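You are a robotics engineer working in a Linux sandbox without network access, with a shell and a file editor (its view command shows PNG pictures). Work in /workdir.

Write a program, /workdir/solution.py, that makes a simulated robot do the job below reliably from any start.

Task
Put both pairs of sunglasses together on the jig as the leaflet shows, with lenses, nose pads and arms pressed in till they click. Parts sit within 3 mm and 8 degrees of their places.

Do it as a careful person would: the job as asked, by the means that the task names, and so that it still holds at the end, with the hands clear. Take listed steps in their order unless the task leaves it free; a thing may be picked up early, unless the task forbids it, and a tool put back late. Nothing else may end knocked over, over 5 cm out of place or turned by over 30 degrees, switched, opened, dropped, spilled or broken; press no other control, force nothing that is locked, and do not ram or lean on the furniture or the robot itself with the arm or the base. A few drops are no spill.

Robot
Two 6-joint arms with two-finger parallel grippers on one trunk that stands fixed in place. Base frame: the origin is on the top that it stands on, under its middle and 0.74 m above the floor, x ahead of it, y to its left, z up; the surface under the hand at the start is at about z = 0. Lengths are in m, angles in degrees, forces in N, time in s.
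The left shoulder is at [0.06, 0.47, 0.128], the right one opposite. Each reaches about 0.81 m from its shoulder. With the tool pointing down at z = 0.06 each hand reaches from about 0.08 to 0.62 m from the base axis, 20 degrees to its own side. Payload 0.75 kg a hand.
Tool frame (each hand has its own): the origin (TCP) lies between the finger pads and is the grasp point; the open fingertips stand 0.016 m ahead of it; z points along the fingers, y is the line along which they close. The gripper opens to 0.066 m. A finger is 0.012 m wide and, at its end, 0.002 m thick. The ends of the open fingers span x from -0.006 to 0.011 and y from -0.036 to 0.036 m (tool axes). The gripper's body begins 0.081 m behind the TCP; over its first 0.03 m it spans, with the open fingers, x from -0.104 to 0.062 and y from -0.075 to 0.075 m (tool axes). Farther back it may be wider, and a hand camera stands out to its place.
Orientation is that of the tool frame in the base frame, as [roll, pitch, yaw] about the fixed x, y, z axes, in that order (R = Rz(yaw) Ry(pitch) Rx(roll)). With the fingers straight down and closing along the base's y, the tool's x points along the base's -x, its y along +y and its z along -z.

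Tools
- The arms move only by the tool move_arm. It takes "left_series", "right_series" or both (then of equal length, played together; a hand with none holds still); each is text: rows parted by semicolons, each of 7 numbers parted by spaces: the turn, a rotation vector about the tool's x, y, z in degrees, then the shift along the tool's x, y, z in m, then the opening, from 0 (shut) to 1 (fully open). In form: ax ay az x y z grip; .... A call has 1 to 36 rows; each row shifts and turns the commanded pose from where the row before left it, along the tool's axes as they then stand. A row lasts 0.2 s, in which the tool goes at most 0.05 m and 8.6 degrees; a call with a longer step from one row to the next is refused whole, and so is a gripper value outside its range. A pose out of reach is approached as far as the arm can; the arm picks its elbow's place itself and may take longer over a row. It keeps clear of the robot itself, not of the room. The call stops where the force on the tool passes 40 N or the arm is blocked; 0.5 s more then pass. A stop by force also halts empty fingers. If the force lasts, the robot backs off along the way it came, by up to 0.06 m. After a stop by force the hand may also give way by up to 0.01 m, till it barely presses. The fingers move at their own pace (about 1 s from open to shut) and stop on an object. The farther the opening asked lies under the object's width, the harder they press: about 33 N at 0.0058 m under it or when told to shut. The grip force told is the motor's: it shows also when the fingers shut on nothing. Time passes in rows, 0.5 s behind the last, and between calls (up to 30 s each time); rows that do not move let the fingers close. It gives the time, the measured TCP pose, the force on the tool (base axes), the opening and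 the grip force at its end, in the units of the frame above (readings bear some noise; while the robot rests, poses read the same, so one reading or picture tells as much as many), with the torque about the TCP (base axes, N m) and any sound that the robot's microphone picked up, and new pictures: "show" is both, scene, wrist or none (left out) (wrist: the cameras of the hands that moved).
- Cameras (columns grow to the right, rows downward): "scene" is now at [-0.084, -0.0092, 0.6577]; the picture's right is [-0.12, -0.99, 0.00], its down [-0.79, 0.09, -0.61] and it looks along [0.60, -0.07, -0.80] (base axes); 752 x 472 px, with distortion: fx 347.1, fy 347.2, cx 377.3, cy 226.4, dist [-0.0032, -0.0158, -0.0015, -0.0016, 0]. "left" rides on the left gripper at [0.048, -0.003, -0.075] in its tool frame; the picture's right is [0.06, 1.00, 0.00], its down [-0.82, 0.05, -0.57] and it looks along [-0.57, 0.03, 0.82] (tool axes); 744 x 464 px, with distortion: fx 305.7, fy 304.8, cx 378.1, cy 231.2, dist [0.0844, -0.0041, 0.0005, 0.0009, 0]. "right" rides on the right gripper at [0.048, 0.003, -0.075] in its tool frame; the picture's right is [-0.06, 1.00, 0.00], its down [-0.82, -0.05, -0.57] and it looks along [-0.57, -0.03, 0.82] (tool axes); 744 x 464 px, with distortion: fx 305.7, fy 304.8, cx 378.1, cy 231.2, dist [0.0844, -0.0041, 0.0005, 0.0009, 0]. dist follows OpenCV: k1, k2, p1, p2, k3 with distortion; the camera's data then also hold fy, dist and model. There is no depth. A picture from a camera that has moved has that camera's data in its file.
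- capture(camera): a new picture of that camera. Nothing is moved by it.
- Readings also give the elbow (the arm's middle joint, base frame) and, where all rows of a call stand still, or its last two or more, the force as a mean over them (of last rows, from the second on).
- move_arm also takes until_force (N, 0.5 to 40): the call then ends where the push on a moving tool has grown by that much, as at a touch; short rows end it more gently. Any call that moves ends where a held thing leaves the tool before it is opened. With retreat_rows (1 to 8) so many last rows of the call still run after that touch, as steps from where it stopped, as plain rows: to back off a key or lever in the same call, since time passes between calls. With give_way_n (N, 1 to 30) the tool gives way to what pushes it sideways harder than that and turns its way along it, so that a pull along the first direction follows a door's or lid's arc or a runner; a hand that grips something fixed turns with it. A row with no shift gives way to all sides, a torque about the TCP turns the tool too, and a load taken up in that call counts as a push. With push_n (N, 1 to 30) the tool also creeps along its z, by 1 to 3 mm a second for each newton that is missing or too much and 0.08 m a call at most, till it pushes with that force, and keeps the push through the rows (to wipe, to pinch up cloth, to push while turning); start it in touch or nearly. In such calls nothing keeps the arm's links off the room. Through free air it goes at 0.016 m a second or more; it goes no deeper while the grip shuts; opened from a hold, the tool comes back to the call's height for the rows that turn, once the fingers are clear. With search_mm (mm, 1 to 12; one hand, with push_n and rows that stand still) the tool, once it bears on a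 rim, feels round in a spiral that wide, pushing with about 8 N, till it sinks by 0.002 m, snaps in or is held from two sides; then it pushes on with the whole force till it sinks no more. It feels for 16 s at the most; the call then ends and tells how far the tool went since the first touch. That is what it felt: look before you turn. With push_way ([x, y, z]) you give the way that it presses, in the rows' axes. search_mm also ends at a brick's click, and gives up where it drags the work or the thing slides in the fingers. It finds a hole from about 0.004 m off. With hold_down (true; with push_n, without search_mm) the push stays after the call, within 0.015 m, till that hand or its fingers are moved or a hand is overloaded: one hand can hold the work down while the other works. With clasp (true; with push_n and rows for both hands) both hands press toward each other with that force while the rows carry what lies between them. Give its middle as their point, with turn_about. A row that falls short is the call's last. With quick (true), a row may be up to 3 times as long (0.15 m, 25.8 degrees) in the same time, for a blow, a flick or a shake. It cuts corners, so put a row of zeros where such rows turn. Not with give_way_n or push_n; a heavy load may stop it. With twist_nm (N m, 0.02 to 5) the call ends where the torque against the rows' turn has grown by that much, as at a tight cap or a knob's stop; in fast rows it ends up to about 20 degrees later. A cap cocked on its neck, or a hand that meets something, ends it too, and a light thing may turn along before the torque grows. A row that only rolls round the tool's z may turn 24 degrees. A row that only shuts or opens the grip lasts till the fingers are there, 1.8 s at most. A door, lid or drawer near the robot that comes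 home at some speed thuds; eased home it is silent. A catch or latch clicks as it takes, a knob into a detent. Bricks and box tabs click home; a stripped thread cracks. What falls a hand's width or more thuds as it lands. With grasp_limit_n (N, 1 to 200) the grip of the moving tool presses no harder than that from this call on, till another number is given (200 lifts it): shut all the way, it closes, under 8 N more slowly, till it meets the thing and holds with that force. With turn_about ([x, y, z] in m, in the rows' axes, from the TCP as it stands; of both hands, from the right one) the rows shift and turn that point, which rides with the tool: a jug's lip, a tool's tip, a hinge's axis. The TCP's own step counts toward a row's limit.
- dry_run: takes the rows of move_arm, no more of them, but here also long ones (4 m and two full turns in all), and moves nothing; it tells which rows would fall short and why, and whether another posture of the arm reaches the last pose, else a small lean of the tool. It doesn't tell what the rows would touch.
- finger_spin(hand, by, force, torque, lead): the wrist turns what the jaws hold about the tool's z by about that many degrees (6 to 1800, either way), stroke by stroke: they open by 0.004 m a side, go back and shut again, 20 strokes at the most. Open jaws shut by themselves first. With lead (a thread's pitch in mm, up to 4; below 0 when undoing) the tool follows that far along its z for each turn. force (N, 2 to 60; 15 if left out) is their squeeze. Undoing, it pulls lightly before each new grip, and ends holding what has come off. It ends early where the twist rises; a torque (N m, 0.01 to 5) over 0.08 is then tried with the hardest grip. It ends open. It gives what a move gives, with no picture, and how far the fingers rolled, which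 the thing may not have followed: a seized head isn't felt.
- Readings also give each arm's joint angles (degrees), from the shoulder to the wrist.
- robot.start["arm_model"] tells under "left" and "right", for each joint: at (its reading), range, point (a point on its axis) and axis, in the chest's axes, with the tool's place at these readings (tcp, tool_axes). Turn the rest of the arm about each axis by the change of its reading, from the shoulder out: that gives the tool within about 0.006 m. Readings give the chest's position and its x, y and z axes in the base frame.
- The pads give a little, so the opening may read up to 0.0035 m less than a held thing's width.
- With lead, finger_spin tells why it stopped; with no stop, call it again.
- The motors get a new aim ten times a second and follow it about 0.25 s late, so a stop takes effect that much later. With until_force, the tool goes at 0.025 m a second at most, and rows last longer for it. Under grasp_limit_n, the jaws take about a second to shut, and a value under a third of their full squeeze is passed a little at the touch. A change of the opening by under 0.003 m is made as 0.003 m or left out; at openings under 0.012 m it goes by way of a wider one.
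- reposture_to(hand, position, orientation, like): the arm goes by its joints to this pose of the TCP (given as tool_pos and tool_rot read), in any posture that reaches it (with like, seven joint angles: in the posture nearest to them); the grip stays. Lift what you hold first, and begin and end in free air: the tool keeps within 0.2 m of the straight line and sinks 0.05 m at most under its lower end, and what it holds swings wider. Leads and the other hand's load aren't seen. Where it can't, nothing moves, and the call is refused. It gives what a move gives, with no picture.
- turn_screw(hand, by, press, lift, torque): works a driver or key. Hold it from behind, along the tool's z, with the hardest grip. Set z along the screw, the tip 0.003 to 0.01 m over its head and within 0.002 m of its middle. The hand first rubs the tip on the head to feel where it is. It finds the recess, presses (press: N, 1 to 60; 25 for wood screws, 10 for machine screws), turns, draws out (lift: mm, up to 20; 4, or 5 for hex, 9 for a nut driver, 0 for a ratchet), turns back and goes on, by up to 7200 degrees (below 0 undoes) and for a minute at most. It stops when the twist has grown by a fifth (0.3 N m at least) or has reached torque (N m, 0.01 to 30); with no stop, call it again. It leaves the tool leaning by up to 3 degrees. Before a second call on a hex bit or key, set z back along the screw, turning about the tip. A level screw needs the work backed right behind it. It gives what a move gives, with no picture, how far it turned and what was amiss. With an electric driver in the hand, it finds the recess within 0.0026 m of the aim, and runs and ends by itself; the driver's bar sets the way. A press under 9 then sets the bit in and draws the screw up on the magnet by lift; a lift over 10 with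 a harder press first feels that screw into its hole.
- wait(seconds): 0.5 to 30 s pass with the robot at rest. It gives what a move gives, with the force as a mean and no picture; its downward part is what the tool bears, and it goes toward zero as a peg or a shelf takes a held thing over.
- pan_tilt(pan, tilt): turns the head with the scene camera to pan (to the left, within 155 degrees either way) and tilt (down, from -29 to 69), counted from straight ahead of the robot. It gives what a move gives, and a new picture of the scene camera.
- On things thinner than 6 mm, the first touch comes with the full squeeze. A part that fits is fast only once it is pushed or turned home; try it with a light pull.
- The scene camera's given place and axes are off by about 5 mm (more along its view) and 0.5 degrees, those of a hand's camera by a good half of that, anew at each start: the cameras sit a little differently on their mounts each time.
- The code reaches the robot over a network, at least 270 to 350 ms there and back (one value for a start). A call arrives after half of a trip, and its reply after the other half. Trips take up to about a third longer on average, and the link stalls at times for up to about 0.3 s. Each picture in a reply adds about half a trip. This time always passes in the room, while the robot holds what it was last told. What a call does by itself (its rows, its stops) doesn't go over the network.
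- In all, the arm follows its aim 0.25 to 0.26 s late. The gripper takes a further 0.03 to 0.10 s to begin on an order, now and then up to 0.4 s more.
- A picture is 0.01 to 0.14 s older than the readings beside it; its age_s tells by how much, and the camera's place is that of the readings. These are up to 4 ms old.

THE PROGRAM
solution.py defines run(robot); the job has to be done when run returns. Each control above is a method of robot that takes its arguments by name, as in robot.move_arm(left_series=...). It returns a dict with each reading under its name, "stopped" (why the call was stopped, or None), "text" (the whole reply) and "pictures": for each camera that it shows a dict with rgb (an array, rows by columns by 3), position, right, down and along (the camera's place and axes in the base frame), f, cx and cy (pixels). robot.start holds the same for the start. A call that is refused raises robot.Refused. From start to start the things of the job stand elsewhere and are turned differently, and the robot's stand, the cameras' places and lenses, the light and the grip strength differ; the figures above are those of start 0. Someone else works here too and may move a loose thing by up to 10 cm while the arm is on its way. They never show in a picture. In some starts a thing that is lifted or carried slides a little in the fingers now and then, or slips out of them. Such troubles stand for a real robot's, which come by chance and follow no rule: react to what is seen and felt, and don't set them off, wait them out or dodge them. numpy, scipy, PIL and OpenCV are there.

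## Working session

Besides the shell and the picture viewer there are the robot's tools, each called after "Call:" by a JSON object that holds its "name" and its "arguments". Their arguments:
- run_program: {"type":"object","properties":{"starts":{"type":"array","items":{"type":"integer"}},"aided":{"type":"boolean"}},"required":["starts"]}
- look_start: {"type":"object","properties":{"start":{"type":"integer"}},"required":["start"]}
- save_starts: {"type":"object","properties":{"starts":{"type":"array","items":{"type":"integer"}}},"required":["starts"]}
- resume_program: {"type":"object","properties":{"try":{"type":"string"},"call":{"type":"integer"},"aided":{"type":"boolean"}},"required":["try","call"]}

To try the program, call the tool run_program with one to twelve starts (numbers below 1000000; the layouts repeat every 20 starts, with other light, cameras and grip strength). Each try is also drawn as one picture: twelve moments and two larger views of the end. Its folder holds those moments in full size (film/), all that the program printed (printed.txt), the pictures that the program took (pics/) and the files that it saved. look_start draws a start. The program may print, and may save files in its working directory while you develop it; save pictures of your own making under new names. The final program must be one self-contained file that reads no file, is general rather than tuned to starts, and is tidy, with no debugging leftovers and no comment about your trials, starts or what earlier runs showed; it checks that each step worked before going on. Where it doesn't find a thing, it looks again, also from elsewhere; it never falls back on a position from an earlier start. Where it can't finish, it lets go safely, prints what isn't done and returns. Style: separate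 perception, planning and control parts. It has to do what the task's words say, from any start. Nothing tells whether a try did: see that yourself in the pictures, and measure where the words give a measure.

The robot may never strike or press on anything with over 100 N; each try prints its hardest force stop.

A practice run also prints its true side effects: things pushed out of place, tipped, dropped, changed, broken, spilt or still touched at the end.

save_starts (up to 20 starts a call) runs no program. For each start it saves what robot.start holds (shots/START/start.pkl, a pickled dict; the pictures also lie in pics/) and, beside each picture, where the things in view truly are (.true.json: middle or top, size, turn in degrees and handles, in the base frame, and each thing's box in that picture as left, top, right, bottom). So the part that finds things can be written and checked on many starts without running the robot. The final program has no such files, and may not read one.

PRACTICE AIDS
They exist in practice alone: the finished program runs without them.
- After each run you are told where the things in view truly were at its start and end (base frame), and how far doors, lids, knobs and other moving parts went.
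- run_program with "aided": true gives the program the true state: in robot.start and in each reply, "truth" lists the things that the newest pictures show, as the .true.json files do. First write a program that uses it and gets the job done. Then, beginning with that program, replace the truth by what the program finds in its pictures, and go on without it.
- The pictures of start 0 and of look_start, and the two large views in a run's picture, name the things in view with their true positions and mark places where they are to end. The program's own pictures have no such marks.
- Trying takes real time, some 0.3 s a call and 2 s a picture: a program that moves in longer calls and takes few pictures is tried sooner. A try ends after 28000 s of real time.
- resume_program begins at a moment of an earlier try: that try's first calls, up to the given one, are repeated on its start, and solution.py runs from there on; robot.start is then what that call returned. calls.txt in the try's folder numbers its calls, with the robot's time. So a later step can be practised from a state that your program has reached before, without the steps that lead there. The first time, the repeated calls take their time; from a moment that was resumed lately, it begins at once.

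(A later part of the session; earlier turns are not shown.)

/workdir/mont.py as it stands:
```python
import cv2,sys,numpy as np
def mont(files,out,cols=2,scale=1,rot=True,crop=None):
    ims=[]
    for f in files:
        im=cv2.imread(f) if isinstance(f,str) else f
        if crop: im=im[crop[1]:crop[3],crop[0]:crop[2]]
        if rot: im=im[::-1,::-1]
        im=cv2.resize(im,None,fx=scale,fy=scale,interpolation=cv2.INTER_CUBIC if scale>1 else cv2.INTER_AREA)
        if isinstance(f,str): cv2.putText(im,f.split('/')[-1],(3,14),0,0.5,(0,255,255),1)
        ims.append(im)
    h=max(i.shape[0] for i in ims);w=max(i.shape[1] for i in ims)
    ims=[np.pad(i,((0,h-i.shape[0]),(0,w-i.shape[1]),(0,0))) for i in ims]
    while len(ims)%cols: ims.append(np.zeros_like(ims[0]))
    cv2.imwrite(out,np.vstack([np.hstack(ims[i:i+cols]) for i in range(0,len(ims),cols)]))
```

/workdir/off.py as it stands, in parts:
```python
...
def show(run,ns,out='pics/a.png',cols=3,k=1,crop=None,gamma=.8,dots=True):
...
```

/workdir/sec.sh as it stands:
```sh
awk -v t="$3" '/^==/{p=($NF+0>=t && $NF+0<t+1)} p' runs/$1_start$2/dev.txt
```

```bash
cd /workdir; cat > seatrep.sh <<'E'
for f in runs/$1*/dev.txt; do echo; echo -n "## $f"; awk '/^==/{printf "\n  %s%s@%d", substr($2,1,1),$3,$NF; r=0} /PERTURB/{r=1; sub(/PERTURB/,""); printf " P%s", $0} /^reseat/{r=1;printf " RESEAT"} r&&/^   seat/{printf " s%s/%s/%s", $2,$3,$4} r&&/sink/{printf " sink%s", $NF} r&&/^   ->/{printf " %s", $2} r&&/^(coral|tort)/{printf " <%s>", substr($0,index($0,":")+2,22)}' $f | grep "P \|RESEAT" | cut -c1-${2:-420}; done
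E
sh seatrep.sh 055 | tr -s ' '
```

```text
## runs/055_start200/dev.txt carm@1182 P [ 0.74 -6.68 0. ] sink] s8.8/0.69/0.62 s4.5/0.56/0.70 s7.6/0.83/0.84 RESEAT loose held sink0.59] s1.3/0.71/0.78 mounted
 carm@1437 P [-3.83 1.92 0. ] sink-0.78] <the jig is not where i> <the jig is not where i> <the jig is not where i> <the jig is not where i>

## runs/055_start201/dev.txt tarm@403 P [0.81 4.18 0. ] sink0.57] s2.0/0.85/0.73 mounted
 tarm@581 P [-1.2 -3.95 0. ] sink-1.47] s0.6/0.96/0.76 mounted
 carm@1228 P [-4.91 2.17 0. ] sink-0.08] s5.3/0.69/0.82 s1.2/0.61/0.85 s6.2/0.63/0.79 s0.7/0.69/0.78 mounted
 carm@1385 P [3.83 3.53 0. ] sink-0.45] s1.1/0.90/0.76 mounted

## runs/055_start204/dev.txt tarm@428 P [-3.78 3.86 0. ] sink1.06] s2.1/0.83/0.78 s3.6/0.78/0.77 s3.5/0.78/0.77 RESEAT loose held sink2.63] s0.5/0.90/0.74 mounted
 carm@1401 P [3.53 4.73 0. ] sink] <the jig is not where i> <the jig is not where i> <the jig is not where i> <the jig is not where i> <the jig is not where i>

## runs/055_start205/dev.txt tarm@432 P [-5.94 1.66 0. ] sink-0.08] s1.5/0.58/0.73 mounted
 tarm@546 P [-1.1 4.44 0. ] sink2.01] s4.7/0.82/0.71 s4.5/0.83/0.70 s5.2/0.94/0.74 RESEAT loose held sink1.69] s0.1/0.92/0.73 mounted
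 carm@1353 P [-4.21 3.97 0. ] sink-0.51] s3.9/0.73/0.60 s4.0/0.72/0.56 s3.5/0.76/0.51 RESEAT loose held sink0.92] s0.8/0.93/0.81 mounted
 carm@1591 P [1.52 3.76 0. ] sink0.36] s7.9/0.95/0.69 s7.8/0.96/0.74 s7.7/0.93/0.74 RESEAT loose held sink3.45] s4.7/0.87/0.71 s4.4/0.87/0.74 s4.1/0.92/0.64 RESEAT loose held sink] s0.8/0.92/0.78 mounted

## runs/055_start206/dev.txt tarm@408 P [0.3 6.53 0. ] sink1.97] s2.8/0.65/0.79 s5.9/0.75/0.79 s0.5/0.53/0.77 RESEAT loose held sink0.09] s5.8/0.85/0.79 s5.7/0.82/0.69 s2.1/0.72/0.80 RESEAT loose held <the jig is not where i> sink1.93] s0.9/0.91/0.77 mounted
 tarm@871 P [-2.58 4.06 0. ] sink0.49] s2.0/0.86/0.74 mounted
 clens@1213 RESEAT loose held sink4.82] s7.6/0.70/0.62 s9.6/0.90/0.68 s9.2/0.84/0.66 RESEAT loose held sink] s2.3/0.68/0.68 s1.0/0.80/0.79 s2.9/0.61/0.63 s0.9/0.67/0.63 mounted
 carm@1910 P [4.22 1.78 0. ] sink-0.52] s5.5/0.66/0.55 s9.6/0.71/0.58 s9.4/0.68/0.60 RESEAT loose held sink1.92] <the jig is not where i> <the jig is not where i> <the jig is not where i> <the jig is not where i> <the jig is not where i>
 tfront@1002 RESEAT loose held <the jig is not where i> <the jig is not where i> sink1.56]

## runs/055_start208/dev.txt tarm@543 P [-1.88 -6.53 0. ] sink] <there is no way to a p> <there is no way to a p> <there is no way to a p> <there is no way to a p> <there is no way to a p>
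 tarm@720 P [ 1.87 -5.57 0. ] sink0.69] <there is no way to a p> <there is no way to a p> <there is no way to a p>
 carm@1506 P [ 1.9 -4.7 0. ] sink] <the jig is not where i> s5.1/0.64/0.79 s5.1/0.63/0.80 s4.3/0.68/0.63 RESEAT loose held sink0.64] s2.5/0.52/0.79 s4.7/0.60/0.82 s8.0/0.48/0.83 RESEAT loose held sink] s6.3/0.46/0.66 s6.1/0.65/0.84 s8.0/0.50/0.82 RESEAT loose held sink0.75] s8.1/0.75/0.78 s5.1/0.49/0.81 s8.1/0.52/0.77 RESEAT loose held sink0.48] s4.1/0.64/0.75 s7.0/0.57/0.82 s5.8/0.50/0.83 RESEAT loose held sink1.2

## runs/055_start209/dev.txt tarm@544 P [-4.62 -4.65 0. ] sink-0.92] s3.2/0.83/0.59 s3.4/0.82/0.60 s5.7/0.78/0.78 RESEAT loose held sink1.39] s0.5/0.92/0.75 mounted
 tarm@960 P [3.45 5.63 0. ] sink0.19] s1.3/0.55/0.67 mounted
 carm@1652 P [ 2.19 -4.18 0. ] sink-0.11] s3.8/0.63/0.66 s3.9/0.60/0.73 s2.8/0.54/0.67 RESEAT loose held sink0.86] s2.2/0.64/0.76 s1.3/0.48/0.80 s5.4/0.63/0.81 RESEAT loose held sink] s5.0/0.57/0.81 s4.5/0.59/0.83 s4.6/0.58/0.82 RESEAT loose held sink1.84] s10.9/0.63/0.57 s10.2/0.62/0.62 s9.0/0.55/0.56 RESEAT loose <the front is not where> loose

## runs/055_start211/dev.txt tarm@442 P [5.04 1.89 0. ] sink-0.43] s0.7/0.52/0.75 s1.6/0.51/0.76 s1.1/0.51/0.77 RESEAT loose held sink1.84] s0.3/0.92/0.73 mounted
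 tarm@744 P [-3. 4.22 0. ] sink0.52] s3.4/0.71/0.73 s2.0/0.89/0.73 s2.3/0.85/0.75 RESEAT loose held sink-0.34] s4.8/0.91/0.74 s4.6/0.87/0.73 s2.0/0.74/0.75 RESEAT loose held sink6.35] s3.5/0.61/0.82 s5.8/0.85/0.78 s5.2/0.76/0.80 RESEAT loose held sink6.81] s3.8/0.73/0.80 s3.1/0.63/0.78 s3.3/0.76/0.80 RESEAT loose held sink6.19] s2.6/0.93/0.48 s2.6/0.91/0.45 s8.1/0.90/0.41 RESEAT loose <the front is not where> l
```

```bash
cd /workdir && python rep.py 055 260 | grep -v "reseat" | head -50
```

```text
runs/055_start200
   t-arm@431 <JAM> S(19.0,21) S(3.7,0) <the jig is not where it was> S(0.1,0) <the jig is not where it was> S(3.0,5) S(6.2,2) <the jig is not where it was> S(2.1,1) <the jig is not where it was> <the jig is not where it was>
   c-arm@1437 o(-1.0,-2.2,1.9) <the arm gives way> o(-0.8,-1.9,1.3) snap <PERTURB [-3.83  1.92  0.  ]> <the jig is not where it was> <the jig is not where it was> <the jig is not where it was> <the jig is not where it was>
runs/055_start201
   t-arm@403 o(-0.3,-0.2,2.4) snap <PERTURB [0.81 4.18 0.  ]> mounted
   t-arm@581 o(-2.2,0.1,1.9) snap <PERTURB [-1.2  -3.95  0.  ]> mounted
   c-front@7 <astray> laid mounted
   c-nose@1066 o(0.8,0.9,3.5) o(0.6,-1.4,4.0) o(0.1,-0.3,1.4) snap mounted
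   c-arm@1228 o(-0.9,-1.8,2.0) snap <PERTURB [-4.91  2.17  0.  ]> mounted
   c-arm@1385 o(-0.9,-1.4,2.6) <the arm gives way> o(0.2,-1.1,1.1) snap <PERTURB [3.83 3.53 0.  ]> mounted
runs/055_start204
   t-arm@688 <JAM> !730.4 stopped in row 21 (left hand): the force on the tool passed its limit at 40 N (th <the force on the tool passed its limit a> S(21.8,27) <the arm has swung in the fingers> <the jig is not where it was> <the jig is not where it was> <the j
   c-lens@1078 <astray> laid snap mounted
   c-nose@1286 o(-0.2,-1.2,4.3) o(-0.2,-0.8,2.0) snap mounted
   c-arm@1401 o(-0.6,-1.4,2.7) snap <PERTURB [3.53 4.73 0.  ]> <the jig is not where it was> <the jig is not where it was> <the jig is not where it was> <the jig is not where it was> <the jig is not where it was>
   c-arm@1679 S(3.2,2) o(-0.3,-2.9,2.4) <the arm gives way> S(0.9,1) <the jig is not where it was> S(0.3,1) <the jig is not where it was> <the jig is not where it was> <the jig is not where it was> o(-2.0,0.9,27.7)
runs/055_start205
   t-arm@432 o(0.5,2.0,1.3) snap <PERTURB [-5.94  1.66  0.  ]> mounted
runs/055_start206
   t-arm@871 o(0.1,0.2,2.6) snap <PERTURB [-2.58  4.06  0.  ]> mounted
   c-nose@1806 o(-0.3,-0.4,3.5) o(-0.7,-0.5,3.8) snap mounted
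runs/055_start208
   t-front@4 laid loose laid mounted
   t-lens@192 laid snap <astray> mounted
   t-arm@543 o(-0.2,-0.4,2.9) snap <PERTURB [-1.88 -6.53  0.  ]> <there is no way to a pose> <there is no way to a pose> <there is no way to a pose> <there is no way to a pose> <there is no way to a pose>
   t-arm@720 o(0.1,0.2,3.0) <the arm gives way> o(-0.2,0.3,2.1) <the arm gives way> o(-0.6,0.6,0.6) snap <PERTURB [ 1.87 -5.57  0.  ]> <there is no way to a pose> <there is no way to a pose> <there is no way to a pose>
   c-lens@1248 <astray> laid snap mounted
runs/055_start209
   t-arm@960 o(-1.1,1.4,0.6) snap <PERTURB [3.45 5.63 0.  ]> mounted
   c-front@9 <astray> laid mounted
   c-nose@1489 o(0.3,-0.9,3.9) o(-0.9,-0.7,4.2) o(-0.5,-0.5,3.6) o(0.1,-0.3,1.4) snap mounted
   t-front@1165 <astray> <the jig is not where it was> <astray> <the jig is not where it was> <astray> <the jig is not where it was> <the jig is not where it was> <the jig is not where it was>
runs/055_start211
   c-front@7 <astray> laid loose laid loose laid loose laid loose laid loose laid loose laid mounted
   c-lens@2547 laid snap <the jig is not where it was> <astray> <there is no way to a pose> <there is no way to a pose> <there is no way to a pose> <there is no way to a pose>
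   c-lens@2752 laid snap <astray> <there is no way to a pose> <there is no way to a pose> <there is no way to a pose> !2915.0 None ['right hand out of reach, approached as far as the arm can: row 8 (row 8:  <astray> <there is no way to a pose> <there is no way to
   c-arm@3020 <astray> o(1.9,0.7,6.4) !3246.1 None ['right hand out of reach, approached as far as the arm can: row 3 (row 3:  <a pose is out of reach> <there is no way to a pose> <there is no way to a pose> <there is no way to a pose> <there is no way to a pose>
   c-arm@3419 <astray> o(0.6,0.0,1.1) <the arm gives way> <the jig is not where it was> <astray> <the jig is not where it was> <the jig is not where it was> <astray> <astray> <the jig is not where it was> o(-2.2,-0.4,28.0)
   t-front@1700 <the jig is not where it was> mounted
```

```bash
cd /workdir && sh sec.sh 055 200 431 | cut -c1-200 | head -42; echo; sh sec.sh 055 204 688 | cut -c1-200 | head -34; grep -c JAM runs/04[5-9]*/dev.txt runs/05*/dev.txt | grep -v ":0"
```

```text
== tortoiseshell arm [ 13.05 -65.55   3.55] 431.8
   margin 20 [ -8.61   0.    56.5    0.   133.     0.  ]
   40 board  0.98 238 [ 4.72  0.5   3.29 -0.45 -1.22  0.32]
   40 part   0.95 139 [-0.05 -0.14  0.14  0.02  0.28  0.63]
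   slide [ 0.4  -1.92 -1.01] [ 0.31 -0.18  0.22]
   41 board  0.91 207 [-1.04 -1.3  -0.45  0.06 -0.13 -0.05]
   41 part   0.99 130 [ 0.51 -0.03 -0.03  0.04  0.47  0.48]
   slide [-0.26 -1.69  1.39] [0.46 0.2  0.23]
   settle 1 4s [0.02 1.  ] 0.37 [0.52 0.08 0.38] [-0.1   0.14] low 3.4 elbow 138.1
   slide [-0.54 -0.47 -0.22] [ 0.32 -0.2   0.38]
   settle 3 5s [0.2  0.09] 1.35 [-0.32  0.39  0.49] [0.11 0.03] low 1.7 elbow 137.5
   42 board  0.81 170 [-0.42 -0.4  -0.46  0.06  0.01 -0.2 ]
   42 part   1.00 109 [ 0.54 -0.    0.09  0.02  0.77  0.38]
   settle 4 16s [-0.21  0.19] 0.48 [ 0.24  0.21 -0.69] [0.07 0.04] low 0.1 elbow 136.9
   grip 4.1000000000000005 [ 0.02 -0.02 -0.09 -0.46  0.   -0.37] [-0.64  0.4  -0.01 -0.1  -0.19 -0.27]
   slide [ 0.4  -0.67  0.23] [-0.17 -0.23  0.1 ]
   slide [ 0.94 -0.11 -0.98] [ 0.2   0.28 -0.23]
   43 held   0.94 133 [-1.92  0.21 -0.55  0.14  1.56  0.26]
   43 rack   0.76  63 [-8.73  1.41 32.25  2.09  2.89  1.46]
JAM
   slide [ 9.31 -1.51 22.01] [0.39 3.1  0.76]
   slide [13.53 -1.41 24.37] [ 2.44  2.62 -0.86]
   slide [-3.64 -0.33 -5.27] [ 2.52 -1.39 -1.51]
   SLID 0.3789472226540906 55 0.9930817904899039 153 [-18.11   0.06   5.68   0.02  21.28   0.15]
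   44 held   0.99 153 [ 0.  0. -0. -0.  0.  0.]
   44 rack   0.74  61 [-18.44   2.    28.66   0.64   3.93  -0.39]
   -> held 501.5
   turn 20 0.0
   SLID 0.5974778145940118 93 0.9744841733243156 152 [-0.03 -0.08 -3.66 -0.1   0.27  0.07]
   45 held   0.97 152 [-0.  0.  0.  0.  0. -0.]
   45 jig    0.61 280 [ 3.21 -6.83  9.58 -0.58 -0.57  0.38]
   45 front  0.64 254 [ 0.1   0.06 -0.12  0.11  0.    0.03]
   slide [-0.52  0.35 -2.22] [-0.55 -0.03  0.11]
   46 held   0.99 153 [-0.1  -0.02  0.01 -0.01  0.07 -0.  ]
   46 jig    1.00  21 [ 2.04  2.54 -2.14 -0.02  0.01 -0.5 ]
tortoiseshell arm: the jig is not where it was
   slide [ 0.2  -0.95  0.2 ] [ 0.03 -0.    0.19]
  jig 0.78 [350.82   1.45   1.6   -0.43  -0.18  -0.1 ]
  board 0.92 [283.44 283.4    0.32  -0.13   0.09   0.2 ]
   47 held   0.87 137 [ 0.28  0.02 -0.1  -0.    0.03  0.07]
   47 jig    0.76 396 [ 2.12  7.78 -4.74  2.19 -2.17 -1.09]
   48 held   0.89 138 [ 0.64  0.03 -0.12  0.02 -0.92  0.14]

== tortoiseshell arm [13.05 65.55  3.55] 688.8
   margin 20 [ -6.65   0.    57.56   0.   141.     0.  ]
   67 board  0.98 193 [ 1.62 -3.3   3.46 -0.48  0.52  1.02]
   67 part   0.99 150 [-0.05 -0.05  0.01  0.04 -0.11 -0.25]
   slide [-0.16 -0.8   0.22] [-0.05 -0.04 -0.35]
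   68 board  0.97 165 [-4.95  2.81 -3.3   0.58  0.17 -0.57]
   68 part   0.98 127 [ 0.08 -0.02 -0.07  0.06  0.03  0.13]
   slide [-0.15  0.74  0.31] [ 0.14 -0.01  0.04]
   settle 0 0s [ 0.16 -0.82] 0.31 [ 0.66  0.34 -0.34] [-0.04  0.17] low 3.3 elbow 145.1
   slide [-0.32  0.66  0.77] [0. 0. 0.]
   settle 1 2s [-0.19  0.71] -0.02 [ 0.02  0.49 -0.05] [-0.03  0.07] low 0.3 elbow 145.6
   69 board  0.87 151 [-2.25  0.03 -1.16  0.04  0.11 -0.18]
   69 part   0.97  84 [ 0.2   0.12 -0.16  0.17  0.21  0.48]
   settle 2 6s [ 0.08 -0.09] -0.07 [-0.41  0.01  0.47] [0.04 0.06] low 0.4 elbow 145.6
   grip 4.1000000000000005 [ 0.27  0.25 -0.01 -0.05 -0.01  0.77] [-0.15 -0.09 -0.    0.13 -0.08 -0.3 ]
   slide [-0.01 -0.09  1.  ] [0.17 0.03 0.12]
   slide [-0.09  0.34  0.12] [-0.1   0.16  0.04]
   70 held   1.00 128 [ 0.66  0.28 -0.43  0.3  -0.59  0.2 ]
   70 rack   0.76  67 [-20.51 -13.22  44.86   5.06   4.89   7.33]
JAM
!! 730.4 stopped in row 21 (left hand): the force on the tool passed its limit at 40 N (the readings are from after the stop); the commanded pose is now the measured one []
tortoiseshell arm: stopped in row 21 (left hand): the force on the tool passed its limit at 40 N (the readings are from after the stop); the commanded pose is now the measured one
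   slide [-1.29 -0.88 -1.86] [-0.11 -0.39  0.03]
   SLID 0.5531328784936425 70 0.9869257817772988 144 [-19.38   0.11  10.07   0.05  27.07  -0.05]
   71 held   0.99 144 [ 0.  0.  0. -0.  0.  0.]
   71 jig    0.76 619 [-13.    -8.37   6.53   0.05   0.03  -1.87]
tortoiseshell arm: the arm has swung in the fingers
   slide [-0.52 -1.54 -1.71] [-0.31 -0.08  0.13]
   turn 20 0.0
   72 held   0.99 147 [-0.44 -0.1   0.06 -0.1   0.62  0.07]
   72 jig    0.75 270 [-4.84 -4.45  3.28 -0.13  0.88  0.45]
   72 front  0.75 263 [ 0.18 -0.01 -0.04 -0.03  0.02 -0.14]
   slide [ 0.77 -0.09  0.45] [0.5  0.07 0.01]
   73 held   1.00 148 [-0.44 -0.12  0.06 -0.12  0.62  0.06]
runs/055_start200/dev.txt:1
runs/055_start204/dev.txt:1
```

```bash
cd /workdir && cat > t.py <<'E'
from off import *
show('055_start200',[42,43,44,46],'pics/a1.png',cols=4,k=1)
show('055_start204',[69,70,71,73],'pics/a2.png',cols=4,k=1)
cv2.imwrite('pics/a.png',np.vstack([cv2.imread('pics/a1.png'),cv2.imread('pics/a2.png')])[:,:744*3])
E
python t.py; grep -h " rack " runs/04[5-9]*/dev.txt runs/05*/dev.txt | tr -d '[]' | awk '{printf "%s/%s/%.0f ", $3,$4,$7} NR%12==0{print ""}' | tail -32; grep -c JAM runs/0[34]*/dev.txt | grep -v ":0"
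```

```text
0.65/83/46 0.58/52/46 0.52/80/42 0.60/77/36 0.37/35/51 0.56/49/20 0.60/51/34 0.50/72/54 0.41/57/46 0.54/50/19 0.56/77/51 0.42/62/53 
0.54/67/49 0.65/90/52 0.49/73/58 0.64/49/25 0.50/72/49 0.47/73/41 0.49/44/32 0.58/53/30 0.44/59/51 0.53/45/12 0.46/71/48 0.44/62/48 
0.49/72/46 0.50/74/50 0.34/37/49 0.53/42/39 0.58/51/31 0.56/54/31 0.63/66/19 0.70/67/31 0.51/48/44 0.50/63/33 0.41/60/44 0.45/57/48 
0.62/73/46 0.53/50/25 0.53/75/46 0.70/85/55 0.43/41/24 0.48/44/18 0.46/70/56 0.48/42/29 0.54/77/44 0.56/78/42 0.52/70/52 0.52/77/49 
0.61/63/40 0.59/55/24 0.49/73/45 0.55/50/28 0.41/67/50 0.42/49/60 0.52/76/47 0.53/50/29 0.51/65/22 0.51/56/15 0.57/93/44 0.59/89/56 
0.68/59/42 0.64/51/33 0.58/86/38 0.58/89/44 0.50/71/47 0.72/84/41 0.54/81/49 0.69/60/36 0.56/62/34 0.58/85/53 0.49/64/53 0.50/75/56 
0.52/43/34 0.51/47/23 0.44/56/51 0.43/63/45 0.65/70/43 0.53/48/18 0.49/64/51 0.66/90/51 0.52/74/56 0.52/55/15 0.67/58/35 0.55/66/40 
0.50/74/43 0.55/87/34 0.50/59/58 0.49/46/30 0.55/55/24 0.56/54/28 0.34/49/50 0.58/50/17 0.51/79/42 0.56/75/40 0.50/53/15 0.54/57/16 
0.52/83/43 0.55/56/24 0.73/60/40 0.69/60/38 0.54/61/23 0.52/74/42 0.56/81/45 0.58/47/54 0.46/44/32 0.53/57/52 0.40/61/49 0.42/66/43 
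0.62/73/49 0.56/49/12 0.57/84/20 0.49/69/50 0.54/46/35 0.57/51/25 0.53/82/37 0.51/80/42 0.42/67/50 0.46/70/42 0.46/60/51 0.52/48/34 
0.53/53/28 0.55/52/21 0.73/64/36 0.66/55/30 0.49/56/32 0.50/74/32 0.48/54/60 0.53/47/34 0.49/51/37 0.49/46/28 0.72/63/34 0.69/74/34 
0.45/66/49 0.57/84/34 0.44/66/59 0.45/64/47 0.53/80/45 0.53/81/40 0.59/77/35 0.74/70/53 0.49/61/55 0.43/65/44 0.61/81/24 0.53/82/48 
0.55/85/41 0.77/60/26 0.67/58/30 0.49/73/39 0.53/79/49 0.56/47/11 0.52/52/29 0.46/53/24 0.55/77/48 0.44/24/39 0.54/83/47 0.58/79/38 
0.63/60/28 0.51/70/47 0.27/30/59 0.45/68/46 0.63/90/20 0.55/80/42 0.58/82/40 0.47/71/40 0.53/75/50 0.70/63/38 0.70/61/41 0.60/52/41 
0.63/70/36 0.55/50/36 0.51/63/45 0.60/89/35 0.59/89/42 0.47/72/45 0.49/79/41 0.57/80/39 0.33/31/50 0.54/46/35 0.60/58/21 0.55/67/21 
0.55/82/48 0.72/62/45 0.46/46/41 0.54/71/41 0.52/77/52 0.49/74/44 0.51/73/32 0.62/77/44 0.53/41/34 0.53/49/24 0.52/75/21 0.54/73/46 
0.47/65/49 0.54/72/38 0.59/60/40 0.55/53/20 0.31/35/40 0.52/65/57 0.69/71/47 0.41/59/39 0.58/93/41 0.60/87/45 0.48/54/22 0.47/43/16 
0.61/61/22 0.62/59/21 0.56/59/44 0.51/52/25 0.48/50/24 0.52/71/45 0.50/50/27 0.61/57/29 0.51/77/32 0.51/78/48 0.51/48/39 0.49/59/50 
0.62/84/25 0.57/66/20 0.45/56/52 0.55/65/28 0.71/63/35 0.66/81/38 0.58/64/38 0.50/82/36 0.52/78/48 0.49/74/40 0.44/58/40 0.48/44/33 
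0.62/68/33 0.69/59/39 0.48/72/37 0.55/79/47 0.54/75/51 0.54/85/40 0.33/45/48 0.41/45/37 0.44/64/48 0.53/50/31 0.44/68/47 0.54/44/32 
0.53/74/49 0.50/76/51 0.37/61/57 0.49/46/25 0.50/70/45 0.56/87/36 0.58/59/37 0.59/53/26 0.57/83/41 0.66/60/28 0.48/66/50 0.70/92/39 
0.63/87/45 0.66/53/12 0.54/81/48 0.50/71/33 0.40/38/51 0.52/42/38 0.54/43/35 0.49/46/29 0.66/67/27 0.73/70/15 0.44/72/54 0.55/82/40 
0.53/73/55 0.52/76/50 0.53/65/35 0.59/72/48 0.49/73/42 0.49/47/25 0.54/65/23 0.51/44/21 0.52/69/53 0.50/77/44 0.45/70/47 0.54/55/29 
0.49/62/44 0.51/75/49 0.56/75/31 0.62/57/29 0.55/66/53 0.71/86/53 0.44/43/28 0.44/40/24 0.48/70/57 0.49/47/15 0.43/46/37 0.50/46/21 
0.49/80/55 0.35/51/49 0.57/48/49 0.54/50/30 0.76/63/32 0.74/61/29 0.70/67/35 0.44/61/36 0.45/68/49 0.58/50/35 0.57/68/44 0.74/86/38 
0.63/78/42 0.76/67/45 0.44/44/36 0.54/71/40 0.48/71/50 0.50/75/51 0.54/72/32 0.56/72/44 0.57/78/47 0.54/50/38 0.57/80/19 0.37/56/43 
0.47/61/53 0.54/66/42 0.55/83/48 0.61/89/44 0.44/48/26 0.51/47/44 0.56/61/52 0.64/54/35 0.57/51/32 
```

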